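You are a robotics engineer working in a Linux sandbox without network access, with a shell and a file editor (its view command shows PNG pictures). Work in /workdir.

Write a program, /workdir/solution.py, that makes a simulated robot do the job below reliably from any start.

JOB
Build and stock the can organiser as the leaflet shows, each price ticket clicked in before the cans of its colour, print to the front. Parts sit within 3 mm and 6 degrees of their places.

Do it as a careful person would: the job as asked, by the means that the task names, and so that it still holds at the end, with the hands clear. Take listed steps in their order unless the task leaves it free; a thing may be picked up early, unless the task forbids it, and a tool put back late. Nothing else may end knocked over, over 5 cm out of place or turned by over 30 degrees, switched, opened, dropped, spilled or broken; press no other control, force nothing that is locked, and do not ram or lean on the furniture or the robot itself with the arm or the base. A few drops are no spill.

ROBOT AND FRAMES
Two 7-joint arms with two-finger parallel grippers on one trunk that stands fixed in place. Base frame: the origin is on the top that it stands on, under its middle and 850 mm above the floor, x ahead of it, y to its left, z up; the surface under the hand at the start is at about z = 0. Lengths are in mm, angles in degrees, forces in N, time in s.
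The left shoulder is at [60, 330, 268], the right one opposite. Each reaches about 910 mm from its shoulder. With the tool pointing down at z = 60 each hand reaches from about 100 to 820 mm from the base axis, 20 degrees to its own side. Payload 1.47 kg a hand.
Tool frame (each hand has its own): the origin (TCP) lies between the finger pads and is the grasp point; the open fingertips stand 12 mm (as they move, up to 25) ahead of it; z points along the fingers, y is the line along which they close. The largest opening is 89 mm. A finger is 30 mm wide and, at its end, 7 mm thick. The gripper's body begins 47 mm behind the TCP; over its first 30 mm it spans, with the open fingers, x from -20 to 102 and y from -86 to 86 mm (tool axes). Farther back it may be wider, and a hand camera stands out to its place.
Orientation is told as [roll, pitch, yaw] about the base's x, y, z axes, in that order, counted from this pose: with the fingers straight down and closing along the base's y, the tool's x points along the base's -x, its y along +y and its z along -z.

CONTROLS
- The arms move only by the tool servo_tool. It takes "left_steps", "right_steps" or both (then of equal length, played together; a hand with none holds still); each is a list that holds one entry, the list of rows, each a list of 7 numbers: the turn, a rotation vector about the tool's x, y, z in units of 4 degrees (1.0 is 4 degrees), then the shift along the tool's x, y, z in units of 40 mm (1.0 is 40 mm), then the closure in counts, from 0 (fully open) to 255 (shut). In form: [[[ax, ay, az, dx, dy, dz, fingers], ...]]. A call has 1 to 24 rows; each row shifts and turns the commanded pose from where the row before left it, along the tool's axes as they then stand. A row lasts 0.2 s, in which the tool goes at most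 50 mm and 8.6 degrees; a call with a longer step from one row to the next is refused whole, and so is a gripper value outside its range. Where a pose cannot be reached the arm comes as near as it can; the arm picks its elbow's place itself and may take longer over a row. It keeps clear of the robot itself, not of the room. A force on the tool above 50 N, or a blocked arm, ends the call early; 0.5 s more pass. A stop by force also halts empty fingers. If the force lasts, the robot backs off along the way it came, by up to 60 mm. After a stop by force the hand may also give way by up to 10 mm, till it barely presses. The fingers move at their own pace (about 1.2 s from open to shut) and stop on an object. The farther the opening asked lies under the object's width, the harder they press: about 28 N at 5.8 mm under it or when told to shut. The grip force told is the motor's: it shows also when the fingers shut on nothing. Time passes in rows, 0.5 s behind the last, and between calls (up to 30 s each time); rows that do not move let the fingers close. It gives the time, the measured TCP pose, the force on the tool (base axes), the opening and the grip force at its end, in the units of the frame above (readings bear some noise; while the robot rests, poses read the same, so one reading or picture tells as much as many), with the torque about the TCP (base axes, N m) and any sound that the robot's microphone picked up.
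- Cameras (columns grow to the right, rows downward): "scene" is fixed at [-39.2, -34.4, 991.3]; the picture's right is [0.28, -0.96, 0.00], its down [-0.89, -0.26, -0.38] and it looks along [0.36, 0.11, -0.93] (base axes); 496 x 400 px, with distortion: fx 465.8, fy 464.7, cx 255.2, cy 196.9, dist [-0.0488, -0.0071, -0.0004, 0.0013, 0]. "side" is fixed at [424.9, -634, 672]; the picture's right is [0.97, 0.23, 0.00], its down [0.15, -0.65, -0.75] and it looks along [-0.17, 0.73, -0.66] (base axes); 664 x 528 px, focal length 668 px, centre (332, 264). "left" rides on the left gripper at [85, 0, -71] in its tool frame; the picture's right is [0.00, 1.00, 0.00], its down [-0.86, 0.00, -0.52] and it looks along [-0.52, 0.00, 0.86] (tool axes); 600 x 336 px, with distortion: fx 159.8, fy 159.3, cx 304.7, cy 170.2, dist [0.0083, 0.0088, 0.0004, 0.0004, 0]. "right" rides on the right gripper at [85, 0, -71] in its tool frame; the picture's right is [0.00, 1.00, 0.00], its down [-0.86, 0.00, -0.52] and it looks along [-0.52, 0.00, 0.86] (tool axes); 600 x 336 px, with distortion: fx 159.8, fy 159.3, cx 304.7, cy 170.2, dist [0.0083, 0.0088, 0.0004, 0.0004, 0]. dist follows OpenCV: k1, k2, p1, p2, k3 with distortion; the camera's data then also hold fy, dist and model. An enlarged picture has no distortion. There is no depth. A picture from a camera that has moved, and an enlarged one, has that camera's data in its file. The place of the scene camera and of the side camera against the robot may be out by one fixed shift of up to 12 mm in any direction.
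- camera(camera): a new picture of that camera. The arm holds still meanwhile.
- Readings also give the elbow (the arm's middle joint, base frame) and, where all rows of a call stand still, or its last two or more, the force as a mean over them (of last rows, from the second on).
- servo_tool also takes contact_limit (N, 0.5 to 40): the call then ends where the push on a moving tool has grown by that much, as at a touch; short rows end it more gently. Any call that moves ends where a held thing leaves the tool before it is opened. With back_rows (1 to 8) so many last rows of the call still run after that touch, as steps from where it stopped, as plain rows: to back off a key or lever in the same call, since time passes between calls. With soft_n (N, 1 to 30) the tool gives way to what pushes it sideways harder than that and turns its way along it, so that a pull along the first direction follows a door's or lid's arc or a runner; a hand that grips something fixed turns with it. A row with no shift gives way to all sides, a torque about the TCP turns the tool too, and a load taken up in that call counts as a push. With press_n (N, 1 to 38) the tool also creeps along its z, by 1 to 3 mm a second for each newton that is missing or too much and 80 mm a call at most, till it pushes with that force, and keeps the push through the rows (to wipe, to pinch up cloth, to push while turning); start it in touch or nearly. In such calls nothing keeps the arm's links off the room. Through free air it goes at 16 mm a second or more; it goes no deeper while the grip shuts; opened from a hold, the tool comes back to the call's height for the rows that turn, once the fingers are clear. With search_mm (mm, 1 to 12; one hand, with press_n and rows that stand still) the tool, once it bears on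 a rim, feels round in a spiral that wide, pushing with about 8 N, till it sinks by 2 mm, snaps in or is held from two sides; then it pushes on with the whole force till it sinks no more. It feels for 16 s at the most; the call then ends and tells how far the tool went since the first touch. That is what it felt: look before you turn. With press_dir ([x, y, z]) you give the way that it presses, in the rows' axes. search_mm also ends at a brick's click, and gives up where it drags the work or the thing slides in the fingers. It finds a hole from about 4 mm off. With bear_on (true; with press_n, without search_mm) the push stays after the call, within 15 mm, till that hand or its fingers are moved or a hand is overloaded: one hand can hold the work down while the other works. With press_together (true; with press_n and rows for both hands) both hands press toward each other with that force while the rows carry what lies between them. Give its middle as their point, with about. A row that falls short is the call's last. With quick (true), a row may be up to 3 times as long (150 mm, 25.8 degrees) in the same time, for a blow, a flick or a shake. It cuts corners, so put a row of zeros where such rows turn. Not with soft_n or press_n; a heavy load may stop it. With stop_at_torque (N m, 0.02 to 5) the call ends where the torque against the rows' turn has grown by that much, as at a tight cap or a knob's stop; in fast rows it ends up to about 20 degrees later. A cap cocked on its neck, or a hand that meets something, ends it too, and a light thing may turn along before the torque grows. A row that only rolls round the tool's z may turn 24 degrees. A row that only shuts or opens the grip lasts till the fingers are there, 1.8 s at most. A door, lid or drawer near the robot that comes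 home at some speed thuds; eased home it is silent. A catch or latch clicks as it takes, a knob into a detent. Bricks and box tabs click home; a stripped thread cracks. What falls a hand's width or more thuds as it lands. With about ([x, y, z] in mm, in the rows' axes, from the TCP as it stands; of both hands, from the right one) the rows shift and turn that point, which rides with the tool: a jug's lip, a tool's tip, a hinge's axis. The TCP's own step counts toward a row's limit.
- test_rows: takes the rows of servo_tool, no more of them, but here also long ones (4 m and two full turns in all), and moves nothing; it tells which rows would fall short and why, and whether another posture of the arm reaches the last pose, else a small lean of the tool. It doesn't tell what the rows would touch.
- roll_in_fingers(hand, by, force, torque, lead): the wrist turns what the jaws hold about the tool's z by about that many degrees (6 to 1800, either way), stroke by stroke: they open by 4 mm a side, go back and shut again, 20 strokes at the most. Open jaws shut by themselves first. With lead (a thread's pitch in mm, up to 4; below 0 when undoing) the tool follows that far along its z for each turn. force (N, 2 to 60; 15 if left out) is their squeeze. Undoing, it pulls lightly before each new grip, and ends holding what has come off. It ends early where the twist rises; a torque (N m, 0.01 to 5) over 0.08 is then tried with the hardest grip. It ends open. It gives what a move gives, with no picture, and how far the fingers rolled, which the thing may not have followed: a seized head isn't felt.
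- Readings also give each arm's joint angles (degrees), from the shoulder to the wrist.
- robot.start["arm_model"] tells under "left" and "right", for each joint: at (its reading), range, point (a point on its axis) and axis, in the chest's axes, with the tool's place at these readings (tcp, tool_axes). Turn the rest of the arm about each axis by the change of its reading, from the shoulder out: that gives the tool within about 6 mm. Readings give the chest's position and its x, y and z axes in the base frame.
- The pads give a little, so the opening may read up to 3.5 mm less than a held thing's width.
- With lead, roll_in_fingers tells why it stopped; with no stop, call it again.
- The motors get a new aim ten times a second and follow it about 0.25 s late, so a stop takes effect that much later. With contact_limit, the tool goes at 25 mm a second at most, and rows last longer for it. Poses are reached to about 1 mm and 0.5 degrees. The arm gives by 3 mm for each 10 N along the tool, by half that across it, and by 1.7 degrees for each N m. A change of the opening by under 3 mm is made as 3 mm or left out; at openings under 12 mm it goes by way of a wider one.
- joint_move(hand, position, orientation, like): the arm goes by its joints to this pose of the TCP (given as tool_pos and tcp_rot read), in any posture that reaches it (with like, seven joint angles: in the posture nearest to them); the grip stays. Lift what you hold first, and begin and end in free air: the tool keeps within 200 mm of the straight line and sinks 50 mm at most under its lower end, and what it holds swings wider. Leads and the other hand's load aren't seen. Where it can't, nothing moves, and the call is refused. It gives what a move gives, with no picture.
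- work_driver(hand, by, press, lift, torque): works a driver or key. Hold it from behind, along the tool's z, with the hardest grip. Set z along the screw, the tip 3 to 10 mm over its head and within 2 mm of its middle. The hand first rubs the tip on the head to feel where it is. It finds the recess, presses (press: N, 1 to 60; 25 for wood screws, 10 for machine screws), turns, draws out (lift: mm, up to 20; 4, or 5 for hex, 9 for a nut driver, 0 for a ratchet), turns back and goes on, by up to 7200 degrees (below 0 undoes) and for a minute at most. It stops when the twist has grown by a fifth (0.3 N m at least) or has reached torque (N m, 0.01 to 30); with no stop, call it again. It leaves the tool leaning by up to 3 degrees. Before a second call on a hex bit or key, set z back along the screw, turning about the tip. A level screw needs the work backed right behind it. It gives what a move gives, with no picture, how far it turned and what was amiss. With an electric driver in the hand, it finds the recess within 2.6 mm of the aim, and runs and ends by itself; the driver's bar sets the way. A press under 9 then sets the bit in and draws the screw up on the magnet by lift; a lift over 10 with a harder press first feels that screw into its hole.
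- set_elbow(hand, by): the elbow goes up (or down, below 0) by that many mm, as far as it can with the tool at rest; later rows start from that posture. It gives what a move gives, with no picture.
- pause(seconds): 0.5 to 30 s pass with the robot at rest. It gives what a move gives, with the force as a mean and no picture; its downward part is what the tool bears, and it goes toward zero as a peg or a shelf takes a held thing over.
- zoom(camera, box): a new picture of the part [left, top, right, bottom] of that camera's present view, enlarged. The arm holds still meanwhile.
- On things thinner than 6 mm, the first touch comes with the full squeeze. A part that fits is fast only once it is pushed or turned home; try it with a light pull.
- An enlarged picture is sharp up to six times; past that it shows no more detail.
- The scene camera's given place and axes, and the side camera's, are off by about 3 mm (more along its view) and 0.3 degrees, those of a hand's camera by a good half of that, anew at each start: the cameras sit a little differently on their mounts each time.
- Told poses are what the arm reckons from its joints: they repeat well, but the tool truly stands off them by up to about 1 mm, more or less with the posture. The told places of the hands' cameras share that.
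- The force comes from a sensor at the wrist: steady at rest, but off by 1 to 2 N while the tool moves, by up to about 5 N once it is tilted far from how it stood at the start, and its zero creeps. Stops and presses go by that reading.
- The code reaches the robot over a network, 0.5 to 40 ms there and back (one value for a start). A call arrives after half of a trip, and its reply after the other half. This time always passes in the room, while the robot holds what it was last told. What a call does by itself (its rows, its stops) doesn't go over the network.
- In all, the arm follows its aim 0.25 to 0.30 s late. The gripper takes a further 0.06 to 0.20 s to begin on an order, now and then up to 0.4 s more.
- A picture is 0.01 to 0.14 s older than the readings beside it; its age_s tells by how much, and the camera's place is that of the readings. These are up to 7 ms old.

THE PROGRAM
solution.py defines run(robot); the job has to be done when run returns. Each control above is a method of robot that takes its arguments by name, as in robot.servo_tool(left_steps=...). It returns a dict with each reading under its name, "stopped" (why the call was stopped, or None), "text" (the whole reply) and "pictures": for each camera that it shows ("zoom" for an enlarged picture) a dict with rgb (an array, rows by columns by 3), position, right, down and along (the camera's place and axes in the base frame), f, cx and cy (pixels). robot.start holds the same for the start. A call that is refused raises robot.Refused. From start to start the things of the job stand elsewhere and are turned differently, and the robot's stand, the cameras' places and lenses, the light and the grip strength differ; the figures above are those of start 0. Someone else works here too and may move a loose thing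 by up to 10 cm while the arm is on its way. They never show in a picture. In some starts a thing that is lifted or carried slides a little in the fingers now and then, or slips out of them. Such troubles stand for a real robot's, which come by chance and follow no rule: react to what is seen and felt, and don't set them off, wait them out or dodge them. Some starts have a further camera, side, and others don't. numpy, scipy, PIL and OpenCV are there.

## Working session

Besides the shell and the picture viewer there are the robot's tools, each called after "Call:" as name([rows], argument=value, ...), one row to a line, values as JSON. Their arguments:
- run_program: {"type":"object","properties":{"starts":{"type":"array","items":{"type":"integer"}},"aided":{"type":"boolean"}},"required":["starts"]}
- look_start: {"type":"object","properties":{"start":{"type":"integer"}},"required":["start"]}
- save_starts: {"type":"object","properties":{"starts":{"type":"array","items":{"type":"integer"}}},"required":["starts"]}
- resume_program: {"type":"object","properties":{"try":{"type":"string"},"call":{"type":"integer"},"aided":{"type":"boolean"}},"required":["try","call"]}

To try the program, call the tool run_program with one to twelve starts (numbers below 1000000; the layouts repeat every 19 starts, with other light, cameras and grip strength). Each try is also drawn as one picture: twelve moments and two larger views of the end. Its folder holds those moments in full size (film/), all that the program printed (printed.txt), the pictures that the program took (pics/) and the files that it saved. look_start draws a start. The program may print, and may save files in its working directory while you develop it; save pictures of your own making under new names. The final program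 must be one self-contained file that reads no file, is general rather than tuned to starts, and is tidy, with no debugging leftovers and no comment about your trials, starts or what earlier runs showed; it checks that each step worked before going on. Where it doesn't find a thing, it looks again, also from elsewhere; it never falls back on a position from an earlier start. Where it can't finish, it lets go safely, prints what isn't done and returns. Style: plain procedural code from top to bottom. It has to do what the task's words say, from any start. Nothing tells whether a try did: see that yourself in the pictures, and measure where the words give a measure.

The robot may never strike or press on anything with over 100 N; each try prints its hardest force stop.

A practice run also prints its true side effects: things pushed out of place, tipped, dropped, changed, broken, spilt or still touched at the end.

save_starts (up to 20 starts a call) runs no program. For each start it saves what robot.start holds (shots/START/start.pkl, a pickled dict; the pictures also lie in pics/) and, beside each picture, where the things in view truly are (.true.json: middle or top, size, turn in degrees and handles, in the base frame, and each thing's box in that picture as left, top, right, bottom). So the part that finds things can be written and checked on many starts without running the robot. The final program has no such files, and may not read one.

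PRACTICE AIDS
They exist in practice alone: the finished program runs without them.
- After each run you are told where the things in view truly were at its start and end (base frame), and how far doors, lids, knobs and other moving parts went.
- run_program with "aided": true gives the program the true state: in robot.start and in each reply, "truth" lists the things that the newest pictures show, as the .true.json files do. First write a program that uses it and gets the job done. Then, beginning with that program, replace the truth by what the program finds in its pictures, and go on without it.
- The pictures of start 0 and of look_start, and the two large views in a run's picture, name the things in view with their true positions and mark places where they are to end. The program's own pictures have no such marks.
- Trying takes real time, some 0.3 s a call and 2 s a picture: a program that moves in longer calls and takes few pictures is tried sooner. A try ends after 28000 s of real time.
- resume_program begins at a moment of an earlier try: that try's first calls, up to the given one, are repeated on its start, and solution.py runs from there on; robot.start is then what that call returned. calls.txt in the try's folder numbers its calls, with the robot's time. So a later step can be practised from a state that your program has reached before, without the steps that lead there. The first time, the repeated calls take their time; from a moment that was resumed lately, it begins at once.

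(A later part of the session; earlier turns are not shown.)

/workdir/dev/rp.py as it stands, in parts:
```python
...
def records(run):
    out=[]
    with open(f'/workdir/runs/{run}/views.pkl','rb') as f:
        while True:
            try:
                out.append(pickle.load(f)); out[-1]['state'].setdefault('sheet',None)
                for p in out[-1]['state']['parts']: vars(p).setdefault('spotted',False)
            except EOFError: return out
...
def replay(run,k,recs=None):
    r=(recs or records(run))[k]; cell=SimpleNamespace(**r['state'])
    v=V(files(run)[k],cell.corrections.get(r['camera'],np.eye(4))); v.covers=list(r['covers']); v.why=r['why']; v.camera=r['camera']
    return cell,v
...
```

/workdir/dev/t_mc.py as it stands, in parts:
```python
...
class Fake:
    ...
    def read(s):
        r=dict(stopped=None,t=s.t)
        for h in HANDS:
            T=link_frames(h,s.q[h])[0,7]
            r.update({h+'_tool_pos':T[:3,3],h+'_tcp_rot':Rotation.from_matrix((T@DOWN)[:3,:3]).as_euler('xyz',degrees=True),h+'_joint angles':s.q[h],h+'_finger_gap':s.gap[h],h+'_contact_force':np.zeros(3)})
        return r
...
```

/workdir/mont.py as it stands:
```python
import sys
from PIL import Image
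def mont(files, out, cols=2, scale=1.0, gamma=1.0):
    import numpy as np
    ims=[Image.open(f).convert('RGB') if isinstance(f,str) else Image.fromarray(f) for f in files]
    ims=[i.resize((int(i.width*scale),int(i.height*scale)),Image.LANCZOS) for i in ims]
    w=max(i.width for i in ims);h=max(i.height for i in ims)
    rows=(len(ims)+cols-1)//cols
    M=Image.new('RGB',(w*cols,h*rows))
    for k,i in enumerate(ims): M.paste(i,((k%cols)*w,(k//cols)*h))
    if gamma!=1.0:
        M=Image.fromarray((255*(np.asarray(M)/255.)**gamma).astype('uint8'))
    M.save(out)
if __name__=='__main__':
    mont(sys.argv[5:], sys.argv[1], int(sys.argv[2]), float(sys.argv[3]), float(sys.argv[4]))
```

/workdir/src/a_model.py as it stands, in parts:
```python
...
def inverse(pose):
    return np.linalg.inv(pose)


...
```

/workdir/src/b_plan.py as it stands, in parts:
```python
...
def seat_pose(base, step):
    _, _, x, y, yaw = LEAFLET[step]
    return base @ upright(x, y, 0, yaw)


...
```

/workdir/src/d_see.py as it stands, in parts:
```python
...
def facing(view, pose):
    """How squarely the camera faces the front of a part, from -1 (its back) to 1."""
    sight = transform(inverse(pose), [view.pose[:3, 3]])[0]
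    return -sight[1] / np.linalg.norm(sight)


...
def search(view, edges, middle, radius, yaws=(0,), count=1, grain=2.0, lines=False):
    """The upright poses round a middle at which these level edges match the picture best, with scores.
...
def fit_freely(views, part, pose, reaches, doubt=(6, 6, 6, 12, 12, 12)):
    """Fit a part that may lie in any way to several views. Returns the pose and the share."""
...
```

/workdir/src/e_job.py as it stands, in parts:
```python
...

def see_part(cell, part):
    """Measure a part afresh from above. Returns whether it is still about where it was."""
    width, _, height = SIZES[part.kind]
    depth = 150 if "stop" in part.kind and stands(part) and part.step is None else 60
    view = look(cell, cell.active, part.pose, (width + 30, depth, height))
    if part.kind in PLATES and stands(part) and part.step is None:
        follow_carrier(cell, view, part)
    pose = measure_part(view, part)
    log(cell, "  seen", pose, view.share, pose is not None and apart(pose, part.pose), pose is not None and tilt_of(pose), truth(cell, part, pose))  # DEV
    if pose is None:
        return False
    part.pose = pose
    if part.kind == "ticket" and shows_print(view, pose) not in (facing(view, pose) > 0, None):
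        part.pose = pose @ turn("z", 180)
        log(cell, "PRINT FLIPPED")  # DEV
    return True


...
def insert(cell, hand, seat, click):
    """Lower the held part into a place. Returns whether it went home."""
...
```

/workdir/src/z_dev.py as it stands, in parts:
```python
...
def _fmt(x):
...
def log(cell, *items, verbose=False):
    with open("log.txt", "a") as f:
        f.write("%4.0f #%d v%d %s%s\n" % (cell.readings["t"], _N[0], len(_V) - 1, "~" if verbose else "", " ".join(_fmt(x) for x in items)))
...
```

View /workdir/v/a.png

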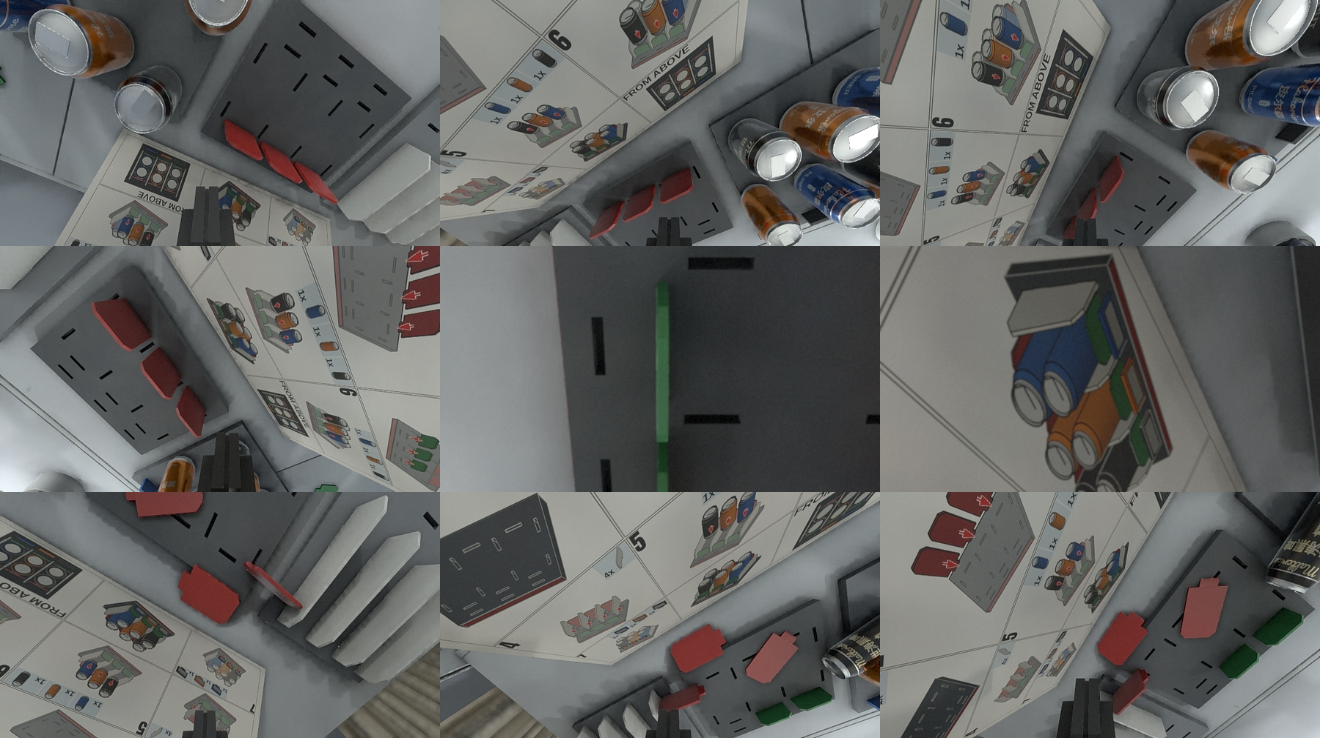

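```bash
cd /workdir && for s in 100 106 108; do echo == $s; grep "FORCED DROP\|LOST\|spotted ticket\|STOP" runs/044_start$s/log.txt | grep -v "~" | cut -c1-108 | sed 's/spotted ticket//' | head -16; done; python3 - <<'EOF'
import glob,sys
sys.path.insert(0,'/workdir')
from mont import mont
mont([sorted(glob.glob(f'/workdir/runs/044_start{s}/film/*'))[-1] for s in (100,106,108)],'/workdir/v/a.png',1,1,0.7)
EOF
```

```text
== 100
  63 #61 v18 STOP servo_tool stopped in row 5 (left hand): the held thing left the tool; the commanded pose 
  66 #65 v19 LOST tall stop red <303.8 437.9 16.0|-92.9> None ()
 158 #130 v31 LOST tall stop red <315.5 443.6 30.4|-42.6> (255.9 416.6 32.0) ()
 196 #150 v36 LOST tall stop red <297.1 457.2 17.9|165.1> (256.8 421.4 19.8) ()
 244 #176 v41 LOST tall stop red <284.6 456.9 17.8|-9.1> (270.4 396.4 17.4) ()
 291 #201 v46 LOST tall stop red <281.9 438.9 17.9|-7.0> (301.4 402.2 17.8) ()
 333 #228 v52 STOP joint_move stopped (left hand): the held thing left the tool; the commanded pose is now t
 333 #228 v52 LOST tall stop red <288.4 436.4 18.1|3.8> (381.4 91.6 389.7) (thud)
 370 #252 v57 STOP servo_tool stopped in row 5 (left hand): the held thing left the tool; the commanded pose
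 370 #252 v57 LOST tall stop red <338.3 -34.2 25.0|-38.8> (340.2 -35.8 132.6) (thud)
 805 #547 v98 STOP servo_tool stopped in row 6 (left hand): the held thing left the tool; the commanded pose
 974 #664 v114 FORCED DROP transit 0.61 (235.4 27.9 203.3) 5.0
 978 #667 v114 LOST ticket black <250.3 -157.1 16.0|-90.0> (235.9 27.7 189.4) (snap)
1001 #684 v118  black <184.6 0.2 7.9|-84.0> (0.57 0.22) tilt 78.4  ((0.57 0.22) (0.53 0.18) (0
1035 #700 v122  black <178.7 5.8 17.0|4.9> (0.58 0.46) tilt 92.7  ((0.58 0.46) (0.38 0.34) (0.
1062 #712 v126  black <254.1 -243.0 12.6|-87.9> (0.42 0.27) tilt 99.9  ((0.42 0.27) (0.38 0.24
== 106
 180 #146 v31 STOP servo_tool stopped in row 4 (right hand): the held thing left the tool; the commanded pos
 183 #148 v31 LOST low stop green <238.0 359.4 16.0|-91.4> (272.8 111.2 53.8) (thud)
 315 #236 v44 STOP servo_tool stopped in row 5 (left hand): the held thing left the tool; the commanded pose
 318 #240 v45 LOST divider white <390.3 439.8 16.0|-1.4> None ()
 704 #497 v83 FORCED DROP transit 0.54 (252.1 -9.6 183.9) 7.7
 708 #500 v83 LOST ticket blue <253.9 -80.1 16.0|-91.4> (252.1 -10.1 168.4) ()
 730 #516 v87  blue <185.5 -161.8 32.8|59.5> (0.39 0.27) tilt 93.6  ((0.39 0.27) (0.54 0.06) (
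 755 #528 v91  blue <151.5 -182.1 3.9|-41.0> (0.79 0.84) tilt 90.0  ((0.79 0.84) (0.79 0.84) (
 895 #611 v98 LOST ticket blue <243.2 45.7 18.0|-93.3> (243.2 45.7 18.0) ()
 908 #623 v102  blue <246.9 45.7 25.2|-93.2> (0.72 0.77) tilt 38.5  ((0.72 0.77) (0.70 0.72) (
1086 #738 v114 LOST ticket black <250.6 177.8 18.0|-93.5> (250.6 177.8 18.0) ()
1099 #750 v118  black <259.4 63.1 16.8|-93.5> (0.51 0.32) tilt 97.0  ((0.51 0.32) (0.48 0.29) 
1126 #763 v122  black <257.2 24.6 14.6|-92.1> (0.61 0.43) tilt 87.8  ((0.61 0.43) (0.49 0.33) 
1151 #775 v126  black <267.0 201.4 11.7|-91.6> (0.53 0.39) tilt 91.2  ((0.53 0.39) (0.59 0.32)
1180 #787 v130  black <279.1 217.9 10.1|-2.2> (0.44 0.38) tilt 0.00  ((0.44 0.38) (0.38 0.33) 
1207 #800 v134  black <229.6 276.9 4.7|-2.0> (0.39 0.30) tilt 83.8  ((0.39 0.30) (0.34 0.32) (
== 108
 100 #87 v23 STOP servo_tool stopped in row 5 (left hand): the held thing left the tool; the commanded pose 
 209 #170 v36 STOP servo_tool stopped in row 5 (left hand): the held thing left the tool; the commanded pose
 663 #483 v78 LOST ticket orange <264.7 153.1 18.0|7.4> (264.7 153.1 18.0) ()
 681 #498 v83  orange <268.7 136.2 22.5|7.2> (0.71 0.72) tilt 129.2  ((0.71 0.72) (0.72 0.71) 
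 762 #550 v89 FORCED DROP transit 0.78 (196.1 112.4 183.3) 7.3
 765 #553 v89 LOST ticket black <200.4 -7.1 16.0|-90.0> (194.5 112.6 168.8) (snap thud)
 786 #570 v93  black <174.7 134.7 21.9|134.9> (0.51 0.54) tilt 90.0  ((0.51 0.54) (0.49 0.53) 
 832 #589 v95 STOP joint_move stopped (right hand): the held thing left the tool; the commanded pose is now 
 832 #589 v95 LOST ticket black <175.1 135.0 22.0|135.0> (311.6 22.5 239.2) (snap thud thud)
 853 #605 v99  black <282.7 11.7 19.6|-176.7> (0.72 0.73) tilt 90.0  ((0.72 0.73) (0.72 0.73) 
1029 #716 v105 LOST ticket black <200.2 144.4 18.0|7.5> (200.2 144.4 18.0) ()
1053 #734 v109  black <267.2 184.0 62.9|7.0> (0.43 0.32) tilt 127.0  ((0.43 0.32) (0.45 0.26) 
1077 #747 v113  black <180.8 260.6 1.6|-82.4> (0.73 0.00) tilt 88.7  ((0.73 0.00) (0.54 0.16) 
1104 #760 v117  black <188.9 194.5 4.2|-170.0> (0.51 0.28) tilt 77.9  ((0.51 0.28) (0.38 0.35)
1132 #773 v121  black <177.2 127.1 33.1|2.4> (0.41 0.27) tilt 173.9  ((0.41 0.27) (0.40 0.27) 
1160 #785 v125  black <170.2 -27.5 7.4|-89.8> (0.42 0.26) tilt 110.8  ((0.42 0.26) (0.40 0.28)
```

View /workdir/v/a.png

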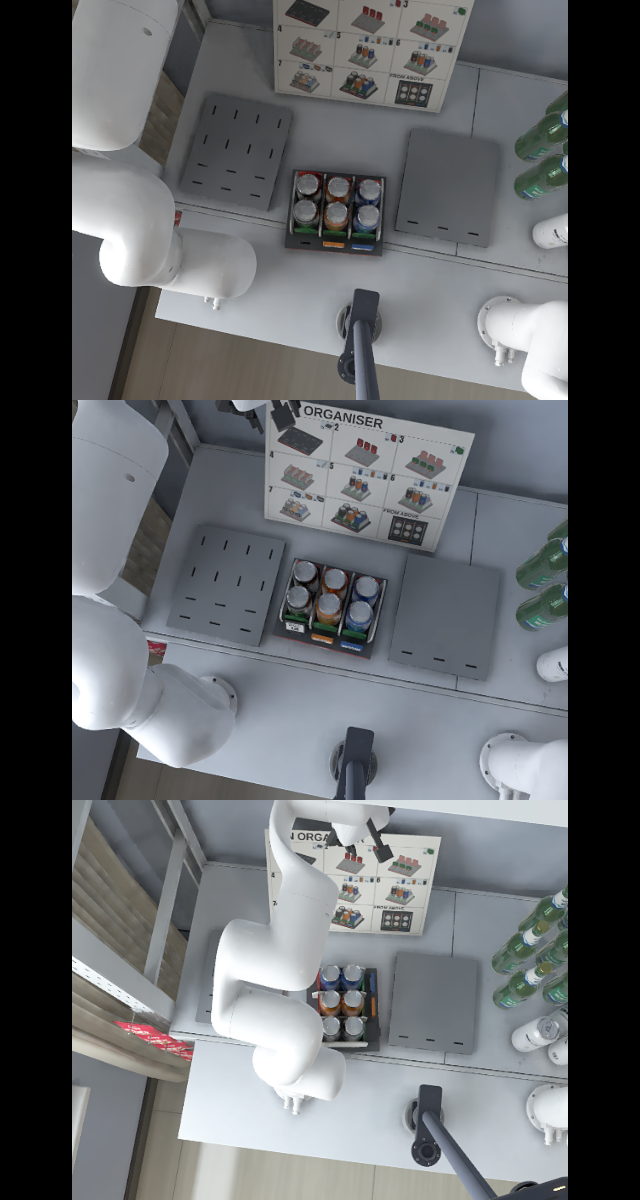

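```bash
cd /workdir && cat > dev/taps.py <<'EOF'
import glob,re,sys
for f in sorted(glob.glob(f'runs/{sys.argv[1]}*/log.txt')):
    L=open(f,errors='ignore').read().split('\n'); kind=None; seq=[]
    for l in L:
        x=re.sub(r'^\s*\d+ #\d+ (v\d+ )?','',l).strip()
        m=re.match(r'(\d+) (ticket|can|tall stop|low stop|divider)',x)
        if m:
            if len(seq)>3: print(f[14:-8],' '.join(seq))
            kind=m.group(2); seq=[x.split(' cost')[0][:26].replace('ticket ','').replace('lean ','')] if kind=='ticket' else []
        if kind!='ticket': continue
        if x.startswith('FORCED OFF'): seq.append('OFF'+x[14:])
        if x.startswith('HANDED'): seq.append('H')
        m=re.match(r'down (\S+) (\(.*?\)|\S+) \((.*?)\) \((.*?)\)',x)
        if m: seq.append(m.group(2).replace(' ',',')+'=%s'%m.group(1)+('*' if 'snap' in m.group(4) else ''))
        if x.startswith('caught True'): seq.append('C')
        m=re.match(r"pressed \{'press_n': (\d+).*?\} \((.*?)\) \((.*?)\) \((.*?)\)",x)
        if m: seq.append('P%s(%s)'%(m.group(1),m.group(2))+('*' if 'snap' in m.group(4) else ''))
        if x.startswith('in hand'): seq.append('IH'+x[8:].split(' was')[0])
        if x.startswith('LOST') or x.startswith('STOP'): seq.append(x[:4])
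    if len(seq)>3: print(f[14:-8],' '.join(seq))
EOF
python3 dev/taps.py 044 | sed 's/0\.00/0/g'
```

```text
100 17 orange left lean OFF(-0.73 -1.4) (0,0)=1.7 P14(156.9 86.9 60.8)*
101 16 blue left ( IH(1.3 0.82) 0.90 H IH(2.5 1.4) 1.0 IH(0.59 0.23) 1.0 IH(0.16 0.34) 1.0 IH(0.10 0.10) 1.0 H H IH(2.5 2.9) 0.97 (0,0)=8.8 (1.3,0)=8.8 (-1.3,0)=8.2 (0,-1.4)=8.3 (0,1.4)=-1.3*
101 17 orange right lea OFF(0.66 0.16) (0,0)=1.6 P14(244.2 265.8 59.8)*
101 18 black right lean OFF(-0.24 2.2) (0,0)=9.6 (1.3,0)=9.5 (-1.3,0)=9.7 (0,-1.4)=-0.30*
102 16 blue left 0 OFF(1.4 -0.43) (0,0)=1.6 P14(235.8 32.7 60.9)*
102 17 orange left lean IH(1.1 0.30) 0.78 H IH(3.4 2.9) 0.58 (0,0)=9.1 (1.3,0)=-0.83*
102 17 orange left lean H H (0,0)=0*
102 18 black left  OFF(0.91 0.34) (0,0)=1.2 P14(229.2 165.5 60.5)*
103 16 blue left 0 OFF(0.45 -2.8) (0,0)=9.8 (1.3,0)=9.8 (-1.3,0)=9.6 (0,-1.4)=9.6 (0,1.4)=9.4 (1.3,-1.4)=9.3 (-1.3,-1.4)=9.2 (1.3,1.4)=8.9 (-1.3,1.4)=8.6 (0,-2.8)=8.5 (0,2.8)=8.4 (1.3,-2.8)=8.1 (-1.3,-2.8)=7.8 (1.3,2.8)=7.9 (-1.3,2.8)=7.4 (0,-4.2)=7.5 (0,4.2)=7.1 (1.3,-4.2)=6.5 (1.3,4.2)=6.6 (-1.3,-4.2)=-2.5 P14(257.3 191.4 57.4) P22(259.2 191.2 55.7) P32(263.2 191.3 48.2) LOST
103 16 blue right  IH(0.79 2.1) 0.85 H IH(2.7 0.60) 0.83 H IH(2.9 2.9) 1.0 (0,0)=0.74 P14(261.1 190.8 60.7)*
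103 17 orange left lean IH(1.1 0.54) 0.84 H IH(2.1 1.9) 1.0 (0,0)=8.8 (1.3,0)=8.6 (-1.3,0)=0.53 P14(261.8 256.9 61.2)*
103 18 black right lean OFF(-1.3 1.3) (0,0)=7.7 (1.3,0)=1.2 P14(258.2 322.9 60.1)*
106 16 blue left ( IH(1.4 5.0) 0.73 H IH(2.1 2.0) 0.54 H IH(1.5 2.6) 0.92 (0,0)=7.0 (1.3,0)=9.2 (-1.3,0)=8.9 C P10(238.5 47.8 69.9) P14(239.4 47.7 69.5) P22(240.3 47.1 68.4) P32(241.9 46.6 57.4) LOST
106 16 blue left ( IH(0.66 2.1) 0.97 H H IH(2.4 2.9) 0.99 (0,0)=-0.27*
106 17 orange left lean OFF(0.09 1.5) (0,0)=9.4 (1.3,0)=1.5 P14(243.9 111.5 60.7)*
106 18 black left  OFF(0.54 2.9) (0,0)=9.9 (1.3,0)=9.8 C P10(250.3 175.5 69.8) P14(250.8 175.4 69.7) P22(252.8 174.8 68.6) P32(253.8 174.6 60.6) LOST
108 16 blue right  OFF(0.32 1.4) (0,0)=8.0 (1.3,0)=10.0 (-1.3,0)=0*
108 17 orange left lean OFF(-0.93 2.4) (0,0)=15.4 (1.3,0)=15.3 (-1.3,0)=15.3 C P10(262.5 151.2 75.2) P14(262.6 151.2 75.2) P22(263.1 147.5 74.3) P32(263.7 145.3 67.5) LOST
108 17 orange left lean IH(1.2 2.0) 0.96 H IH(2.5 1.0) 0.84 (0,0)=0.54 P14(266.2 143.0 59.5)*
108 18 black right lean IH(1.8 0.46) 0.84 STOP LOST
108 18 black left  IH(1.4 0.38) 0.95 H IH(3.4 3.2) 0.61 (0,0)=9.5 (1.3,0)=9.4 (-1.3,0)=9.3 (0,-1.4)=9.1 (0,1.4)=8.8 (1.3,-1.4)=8.4 (-1.3,-1.4)=8.1 (1.3,1.4)=7.7 (-1.3,1.4)=7.5 (0,-2.8)=7.0 (0,2.8)=6.8 (1.3,-2.8)=6.6 (-1.3,-2.8)=5.2 (1.3,2.8)=5.0 P10(201.0 144.9 65.6) P14(200.4 148.1 63.0) P22(200.5 149.3 61.1) P32(201.5 148.6 47.7) LOST
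112 17 orange left lean OFF(0.54 3.0) (0,0)=9.8 (1.3,0)=9.7 (-1.3,0)=9.6 (0,-1.4)=7.0 (0,1.4)=9.3 (1.3,-1.4)=7.5 (-1.3,-1.4)=0.70 P14(249.5 257.3 59.6) P22(250.1 257.6 58.9) P32(251.9 257.6 53.7)
112 18 black left  IH(1.1 0.32) 0.67 H IH(2.7 0.54) 0.64 IH(1.7 0.74) 0.74 IH(0.70 0.17) 0.79 H IH(2.9 4.7) 0.80 H IH(0.94 1.6) 1.0 (0,0)=8.9 (1.3,0)=8.8 (-1.3,0)=8.8 (0,-1.4)=0.74 P14(246.7 322.9 59.9)*
113 17 orange right lea IH(0.66 0.37) 0.46 H IH(2.1 2.7) 0.98 H IH(2.0 3.0) 0.91 (0,0)=1.2 P14(252.3 129.6 60.4)*
116 16 blue left ( IH(0.51 2.2) 0.89 H IH(1.9 0.82) 0.86 H IH(1.3 2.9) 0.77 H IH(2.0 2.4) 0.95 (0,0)=-0.32*
116 17 orange left lean OFF(1.3 2.9) (0,0)=9.8 (1.3,0)=9.8 (-1.3,0)=9.7 (0,-1.4)=9.8 (0,1.4)=9.7 (1.3,-1.4)=9.6 (-1.3,-1.4)=9.7 (1.3,1.4)=9.6 (-1.3,1.4)=9.5 (0,-2.8)=-0.60
116 18 black left  OFF(-0.20 -1.7) (0,0)=9.8 (1.3,0)=9.7 (-1.3,0)=9.6 (0,-1.4)=9.3 (0,1.4)=9.1 (1.3,-1.4)=9.1 (-1.3,-1.4)=9.0 (1.3,1.4)=0.60 P14(325.1 150.2 59.4)*
118 16 blue left ( IH(1.1 1.0) 0.53 H IH(1.9 2.7) 0.50 (0,0)=2.0 P14(241.3 198.5 58.8)*
118 16 blue right  H H (0,0)=1.3 P14(248.3 195.9 60.9) P22(248.6 195.7 58.6)*
118 18 black right lean OFF(-1.5 1.5) (0,0)=9.9 (1.3,0)=10.0 (-1.3,0)=9.9 (0,-1.4)=9.8 (0,1.4)=9.7 (1.3,-1.4)=0.70*
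```

```bash
cd /workdir && awk '/ 17 ticket/{f=1} f' runs/044_start112/log.txt | head -34 | tail -14 | cut -c1-140; python3 - <<'EOF'
import glob,re,collections
C=collections.Counter()
for f in sorted(glob.glob('/workdir/runs/0[1234]*/log.txt')):
    L=open(f,errors='ignore').read().split('\n'); kind=None
    for i,l in enumerate(L):
        m=re.match(r'\s*\d+ #\d+ (?:v\d+ )?(\d+) (ticket|can|tall stop|low stop|divider)',l)
        if m: kind=m.group(2); last=None; stop='None' not in l[-6:]
        if kind!='ticket': continue
        if 'NO DELIVERY <' in l: stop=True
        if '  down ' in l: last=('down','snap' in l)
        m=re.search(r"press_n': (\d+)",l)
        if m: last=(m.group(1),'snap' in l)
        if '  check <' in l and last and not stop:
            C[last]+=1
            if not last[1]: print(f[14:-8],last,L[i-1][:80])
            last=None
print(C)
EOF
grep -H "lean 0\|lean" runs/043_start10[357]/log.txt runs/043_start111/log.txt >/dev/null; awk '/spotted in its seat/{f=1} f' runs/043_start107/log.txt | head -14 | cut -c1-120
```

```text
 717 #517 v89   down 0.70 (-1.3 -1.4) (-0.50 -0.60 0.70) () (1.0 0.78)
 718 #518 v89    pressed {'press_n': 14} (249.5 257.3 59.6) (-6.5 -2.0 14.7) ()
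 720 #519 v89    pressed {'press_n': 22} (250.1 257.6 58.9) (-8.9 -1.1 21.6) ()
 721 #520 v89    pressed {'press_n': 32} (251.9 257.6 53.7) (-10.2 0.90 30.6) ()
 724 #522 v89 ~  let go (0.20 -0.20 -1.1)
 728 #526 v90   seen <250.5 257.8 18.0|-91.0> 1.0 (0.41 0.11) 0.07 
 728 #526 v90   check <-0.4 -0.1 0.0|0.1> 0.42 -0.14
 728 #526 v90 18 ticket black left lean 7 cost 18.3  None
 734 #531 v91   seen <198.5 8.5 16.0|-94.4> 0.88 (1.4 0.53) 0.15 
 739 #533 v91 ~  reached -0.03 (0.40 0.10 -1.1)
 740 #534 v91 ~  grip 47.9 (0.60 0.00 -0.60)
 741 #535 v91 ~  grip 47.9 (0.80 0.20 -0.40)
 745 #538 v91 FORCED DROP transit 0.47 (274.9 177.1 211.4) 4.4
 746 #539 v91 HEARD thud
026_start15 ('32', False)  745 #506 v88   seen None 0.00 False False true d(25.6 -0.10 5.0) yaw 0 tilt 0
027_start11 ('32', False)  612 #459 v88   seen <246.7 111.2 18.0|-93.7> 0.81 (0.92 0.19) 0.18 true d(26.3 
032_start0 ('32', False) 1181 #687 v136 spotted ticket orange <193.5 64.1 23.1|-89.7> 0.84 tilt 92.7 true
032_start0 ('32', False) 1384 #802 v153 spotted ticket black <216.7 97.0 29.8|175.4> 0.49 tilt 90.7 true 
034_start13 ('32', False) 1651 #915 v197 spotted ticket blue <330.3 104.8 20.8|0.1> 0.87 tilt 126.3  (0.87
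043_start101 ('32', False)  814 #551 v90   seen None 0.27 False False 
043_start109 ('32', False)  896 #599 v100   seen None 0.40 False False 
044_start103 ('32', False)  727 #542 v80 spotted ticket blue <253.6 190.7 22.2|-89.7> (0.65 0.74) tilt 90.0
044_start106 ('32', False)  908 #623 v102 spotted ticket blue <246.9 45.7 25.2|-93.2> (0.72 0.77) tilt 38.5
044_start108 ('32', False)  681 #498 v83 spotted ticket orange <268.7 136.2 22.5|7.2> (0.71 0.72) tilt 129.
044_start112 ('32', False)  728 #526 v90   seen <250.5 257.8 18.0|-91.0> 1.0 (0.41 0.11) 0.07 
Counter({('down', True): 248, ('14', True): 86, ('12', True): 13, ('10', True): 11, ('32', False): 11, ('22', True): 3, ('32', True): 1})
 657 #482 v84 spotted in its seat <310.6 145.5 17.8|4.5>
 657 #482 v84 17 ticket orange left lean 30 cost 26.2  None
 664 #486 v85   seen <310.5 143.4 17.9|4.4> 0.87 (2.1 0.78) 1.4 
 668 #488 v85 ~  reached 0.99 (-1.0 0.20 3.2)
 669 #489 v85 ~  grip 48.0 (-1.5 -0.70 4.4)
 670 #490 v85 ~  grip 48.0 (-1.5 -0.50 4.5)
 674 #494 v86 ~  base <303.4 224.3 18.0|94.7> moved (1.2 0.01) 0.75
 674 #494 v86   load 
 679 #496 v86   down -1.2 0 (-1.2 -1.8 0.00) (snap)
 679 #496 v86 ~  let go (-1.2 -1.8 0.00)
 683 #500 v87   seen <309.9 142.5 18.0|3.8> 0.97 (2.1 2.8) 2.7 
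 683 #500 v87   check <-0.2 -2.1 0.0|-0.8> 1.4 -0.68
 683 #500 v87 18 ticket black left lean 10 cost 12.9  None
 688 #504 v88   seen <200.5 -57.2 16.0|-90.4> 0.85 (1.2 0.52) 0.39 
```

```bash
cd /workdir && awk '/^#517 /{f=1} /^#523 /{f=0} f' runs/044_start112/replies.txt | grep -v "^right\|elbow\|joint\|chest\|wrist" | cut -c1-130 | tr '\n' ' ' | sed 's/#5/\n#5/g; s/left_//g' | sed "s/{'steps.\{60,110\} t:/ t:/"; echo; grep -B8 "612 #459" runs/027_start11/log.txt | head -9 | cut -c1-150; python3 - <<'EOF'
import sys; sys.path.insert(0,'/workdir')
from dev.rp import *
from dev.rp import _fmt
for run,k in (('044_start112',90),('044_start112',87),('044_start101',-5)):
    R=records(run)
    ks=[i for i,r in enumerate(R) if r['why']=='see_part' and any(p.kind=='ticket' and p.step for p in r['state']['parts'])]
    for k in ks:
        c,v=replay(run,k,R)
        for p in c.parts:
            if p.kind=='ticket' and p.step:
                s=seat_pose(c.base,p.step); pose,sh=fit_freely([v],p,s,(5,2.5,1.2),(1,0.5,4,2,0,3))
                if sh>.5: print(run,k,p.colour,_fmt(inverse(s)@pose),round(sh,2),round(facing(v,s),2))
EOF
```

```text
#517 servo_tool  t: 716.7 tool_pos: [249.3, 257.7, 60.9] tcp_rot: [-0.2, 6.8, -1.1] contact_force: [-0.5, -0.6, 0.7] finger_gap: 47.9 finger_force: 22.5 head pan, tilt: [24.8, 60.6] stopped in row 11 (left hand): the force on the tool changed by as much as was asked; the commanded pose now lies on the row's lin 
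#518 servo_tool  t: 718.3 tool_pos: [249.5, 257.3, 59.6] tcp_rot: [-0.3, 6.9, -1.1] contact_force: [-6.5, -2.0, 14.7] mean force: [-5.73, -1.55, 13.0] finger_gap: 47.9 finger_force: 22.7 head pan, tilt: [24.8, 60.6] 
#519 servo_tool  t: 719.9 tool_pos: [250.1, 257.6, 58.9] tcp_rot: [-0.3, 6.9, -1.1] contact_force: [-8.9, -1.1, 21.6] mean force: [-8.97, -1.18, 20.99] finger_gap: 47.9 finger_force: 23.1 head pan, tilt: [24.8, 60.6] 
#520 servo_tool  t: 721.4 tool_pos: [251.9, 257.6, 53.7] tcp_rot: [-0.2, 6.0, -1.0] contact_force: [-10.2, 0.9, 30.6] mean force: [-9.46, 0.93, 27.1] finger_gap: 47.9 finger_force: 22.5 head pan, tilt: [24.8, 60.6] 
#521 servo_tool  t: 722.2 tool_pos: [252.0, 257.6, 53.3] tcp_rot: [-0.1, 5.9, -0.9] contact_force: [-10.8, 0.2, 29.7] finger_gap: 47.9 finger_force: 22.7 head pan, tilt: [24.8, 60.6] 
#522 servo_tool  t: 724.4 tool_pos: [252.0, 257.6, 53.2] tcp_rot: [-0.1, 5.6, -0.9] contact_force: [0.2, -0.2, -1.1] finger_gap: 47.9 finger_force: 22.2 head pan, tilt: [24.8, 60.6] stopped in row 8 (left hand): the force on the tool changed by as much as was asked; the commanded pose now lies on the row's line 
 587 #441 v85 ~  grip 47.9 (0.30 1.5 0.30)
 594 #446 v86 ~  base <327.4 106.0 18.0|-3.6> moved (0.03 0.06) 0.84
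 595 #448 v87   load 
 600 #450 v87   down 0.12 0 (0.00 1.8 0.80) ()
 601 #451 v87    pressed {'press_n': 14} (244.8 110.5 59.9) (-2.5 4.5 13.2) ()
 603 #452 v87    pressed {'press_n': 22} (245.0 110.1 59.2) (-3.3 5.8 20.0) ()
 604 #453 v87    pressed {'press_n': 32} (246.0 110.3 50.9) (-1.9 8.8 25.2) ()
 607 #455 v87 ~  let go (0.40 1.1 0.50)
 612 #459 v88   seen <246.7 111.2 18.0|-93.7> 0.81 (0.92 0.19) 0.18 true d(26.3 -2.2 5.0) yaw 0 tilt 0
044_start112 87 blue <0.2 0.2 -0.2|0.1> 1.0 0.33
044_start112 90 orange <-0.4 0.0 -0.4|0.1> 1.0 0.29
044_start112 90 blue <0.1 0.0 0.1|0.0> 1.0 0.28
044_start112 104 orange <-0.1 -0.1 0.6|0.0> 1.0 -0.26
044_start112 104 black <-0.2 -0.1 2.7|-0.1> 0.73 -0.27
044_start112 107 orange <-0.2 -0.3 1.9|0.2> 0.94 -0.33
044_start112 107 blue <-0.1 -0.0 1.0|0.7> 0.91 -0.32
044_start112 107 black <-0.1 0.1 1.1|-0.1> 0.72 -0.33
044_start112 87 blue <0.2 0.2 -0.2|0.1> 1.0 0.33
044_start112 90 orange <-0.4 0.0 -0.4|0.1> 1.0 0.29
044_start112 90 blue <0.1 0.0 0.1|0.0> 1.0 0.28
044_start112 104 orange <-0.1 -0.1 0.6|0.0> 1.0 -0.26
044_start112 104 black <-0.2 -0.1 2.7|-0.1> 0.73 -0.27
044_start112 107 orange <-0.2 -0.3 1.9|0.2> 0.94 -0.33
044_start112 107 blue <-0.1 -0.0 1.0|0.7> 0.91 -0.32
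044_start112 107 black <-0.1 0.1 1.1|-0.1> 0.72 -0.33
044_start101 83 blue <-0.5 0.1 -0.7|0.4> 1.0 0.3
044_start101 86 orange <0.1 -0.1 -0.2|0.2> 1.0 -0.26
044_start101 86 blue <0.3 -0.0 0.1|0.2> 1.0 -0.25
044_start101 89 orange <0.2 -0.0 0.7|-0.0> 1.0 -0.23
044_start101 89 black <0.1 -0.8 7.9|-0.0> 0.85 -0.24
044_start101 92 orange <0.2 -0.2 0.4|0.2> 1.0 -0.34
044_start101 92 black <0.2 -0.0 -0.3|-0.2> 0.78 -0.34
044_start101 92 blue <0.3 -0.0 0.8|-0.5> 1.0 -0.32
044_start101 93 orange <-0.1 -0.1 -0.0|-0.3> 0.94 -0.47
044_start101 94 black <0.8 0.0 -0.2|-0.1> 1.0 -0.51
044_start101 95 black <0.9 0.0 -0.1|-0.1> 1.0 -0.5
```

```bash
cd /workdir && ls src dev && wc -l src/* && cat build.sh && cat /tmp/ed.py && grep -n "^def " src/e_job.py
```

```text
dev:
acc.py
c1.py
c2.py
c3.py
c4.py
c5.py
c6.py
c7.py
c8.py
can_map.py
end.py
frame1.py
frame2.py
frame3.py
frame4.py
frame5.py
frame6.py
h0.py
h1.py
k0.py
k1.py
leaf.py
leaf2.py
leaf3.py
leaf4.py
lint.py
lying.pkl
lying.py
lying2.pkl
lying3.pkl
ortho.py
ov.py
rp.py
samples.py
st_seen.py
sum.py
sum2.py
t_a.py
t_b.py
t_base.py
t_c.py
t_cal.py
t_can.py
t_d.py
t_dbg.py
t_e.py
t_f.py
t_fail.py
t_find.py
t_g.py
t_h.py
t_i.py
t_lab.py
t_leaf.py
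t_lean.py
t_lean2.py
t_lid.py
t_lid2.py
t_low.py
t_low2.py
t_low3.py
t_mc.py
t_pick.py
t_plan.py
t_post.py
t_print.py
t_probe.py
t_raised.py
t_route.py
t_s.py
t_s2.py
t_s3.py
t_shove.py
t_spot.py
t_spot2.py
t_tick.py
t_tk.py
t_tray.py
t_why.py
taps.py
u.py
v_c.py
v_f.py
v_l.py
v_leaf.py
v_lid.py
v_m.py
v_s.py
v_t.py
vz.py
x1.py
x2.py
x3.py
x_drop.py
x_drop2.py
x_drop3.py
x_drop4.py
x_drop5.py
x_drop6.py
x_drop7.py
x_lean.py
x_lift.py
x_near.py
x_probe.py
x_shift.py
x_shift2.py
x_tap.py

src:
a_model.py
b_plan.py
c_move.py
d_see.py
e_job.py
z_dev.py
   412 src/a_model.py
   607 src/b_plan.py
   130 src/c_move.py
   612 src/d_see.py
   821 src/e_job.py
    47 src/z_dev.py
  2629 total
#!/bin/bash
# build.sh [final]
cd /workdir
if [ "$1" = final ]; then cat src/[a-e]_*.py | grep -v '# DEV$' > solution.py
else cat src/[a-e]_*.py src/z_dev.py > solution.py; fi
python3 -c "import ast;ast.parse(open('solution.py').read())" && wc -l solution.py
import re
def sub(path, old, new):
    s=open(path).read(); assert s.count(old)==1,(path,old,s.count(old)); open(path,'w').write(s.replace(old,new))
A,B,C,D,E=['/workdir/src/'+n for n in ('a_model.py','b_plan.py','c_move.py','d_see.py','e_job.py')]
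6:def new_part(kind, colour, pose):
10:def move_base(cell, pose):
18:def views_over(cell, point, size, height=330, ahead=30):
29:def find_rack(cell):
48:def spot_base(cell, view, middle, radius):
66:def find_base(cell):
74:def calibrate(cell, hand):
98:def missing(cell, kind):
107:def confirm(cell, hand, part, least):
125:def find_stock(cell):
151:def survey(cell):
164:def follow_carrier(cell, view, part, radius=0):
190:def find_sheet(cell):
206:def find_again(cell, part, last=None):
231:def measure_part(view, part):
249:def see_part(cell, part):
267:def see_load(cell, hand):
283:def see_slot(cell, kind, slot):
294:def see_base(cell):
307:def shut_on(cell, hand, width):
318:def come_down(cell, hand, goal, clear, beyond):
335:def rise(cell, hand, height, way=(0, 0, 1)):
341:def press_down(cell, hand, rows, **options):
349:def approach(cell, plan, gap):
373:def drag(cell, plan):
401:def grip(cell, plan):
430:def let_go(cell, hand):
443:def hand_over(cell, seat):
468:def is_caught(cell, hand):
483:def find_slot(cell, hand, goal):
504:def tap_for_slot(cell, hand, goal):
520:def click_home(cell, hand):
531:def insert(cell, hand, seat, click):
543:def deliver(cell, step, stopover, fallen):
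588:def misfit(cell, part, pose):
594:def overhang(cell, part, pose):
600:def is_off(cell, part, pose, limit=1.6):
607:def look_from_behind(cell, part):
614:def move_can(cell, part):
626:def push_upright(cell, part):
650:def settle(cell, part):
673:def inspect(cell, kinds):
690:def make_room(cell):
715:def try_step(cell, step):
750:def open_steps(cell):
755:def build(cell, end):
766:def do_job(cell):
776:def set_down(cell):
790:def report(cell):
797:def new_cell(robot):
808:def run(robot):
```

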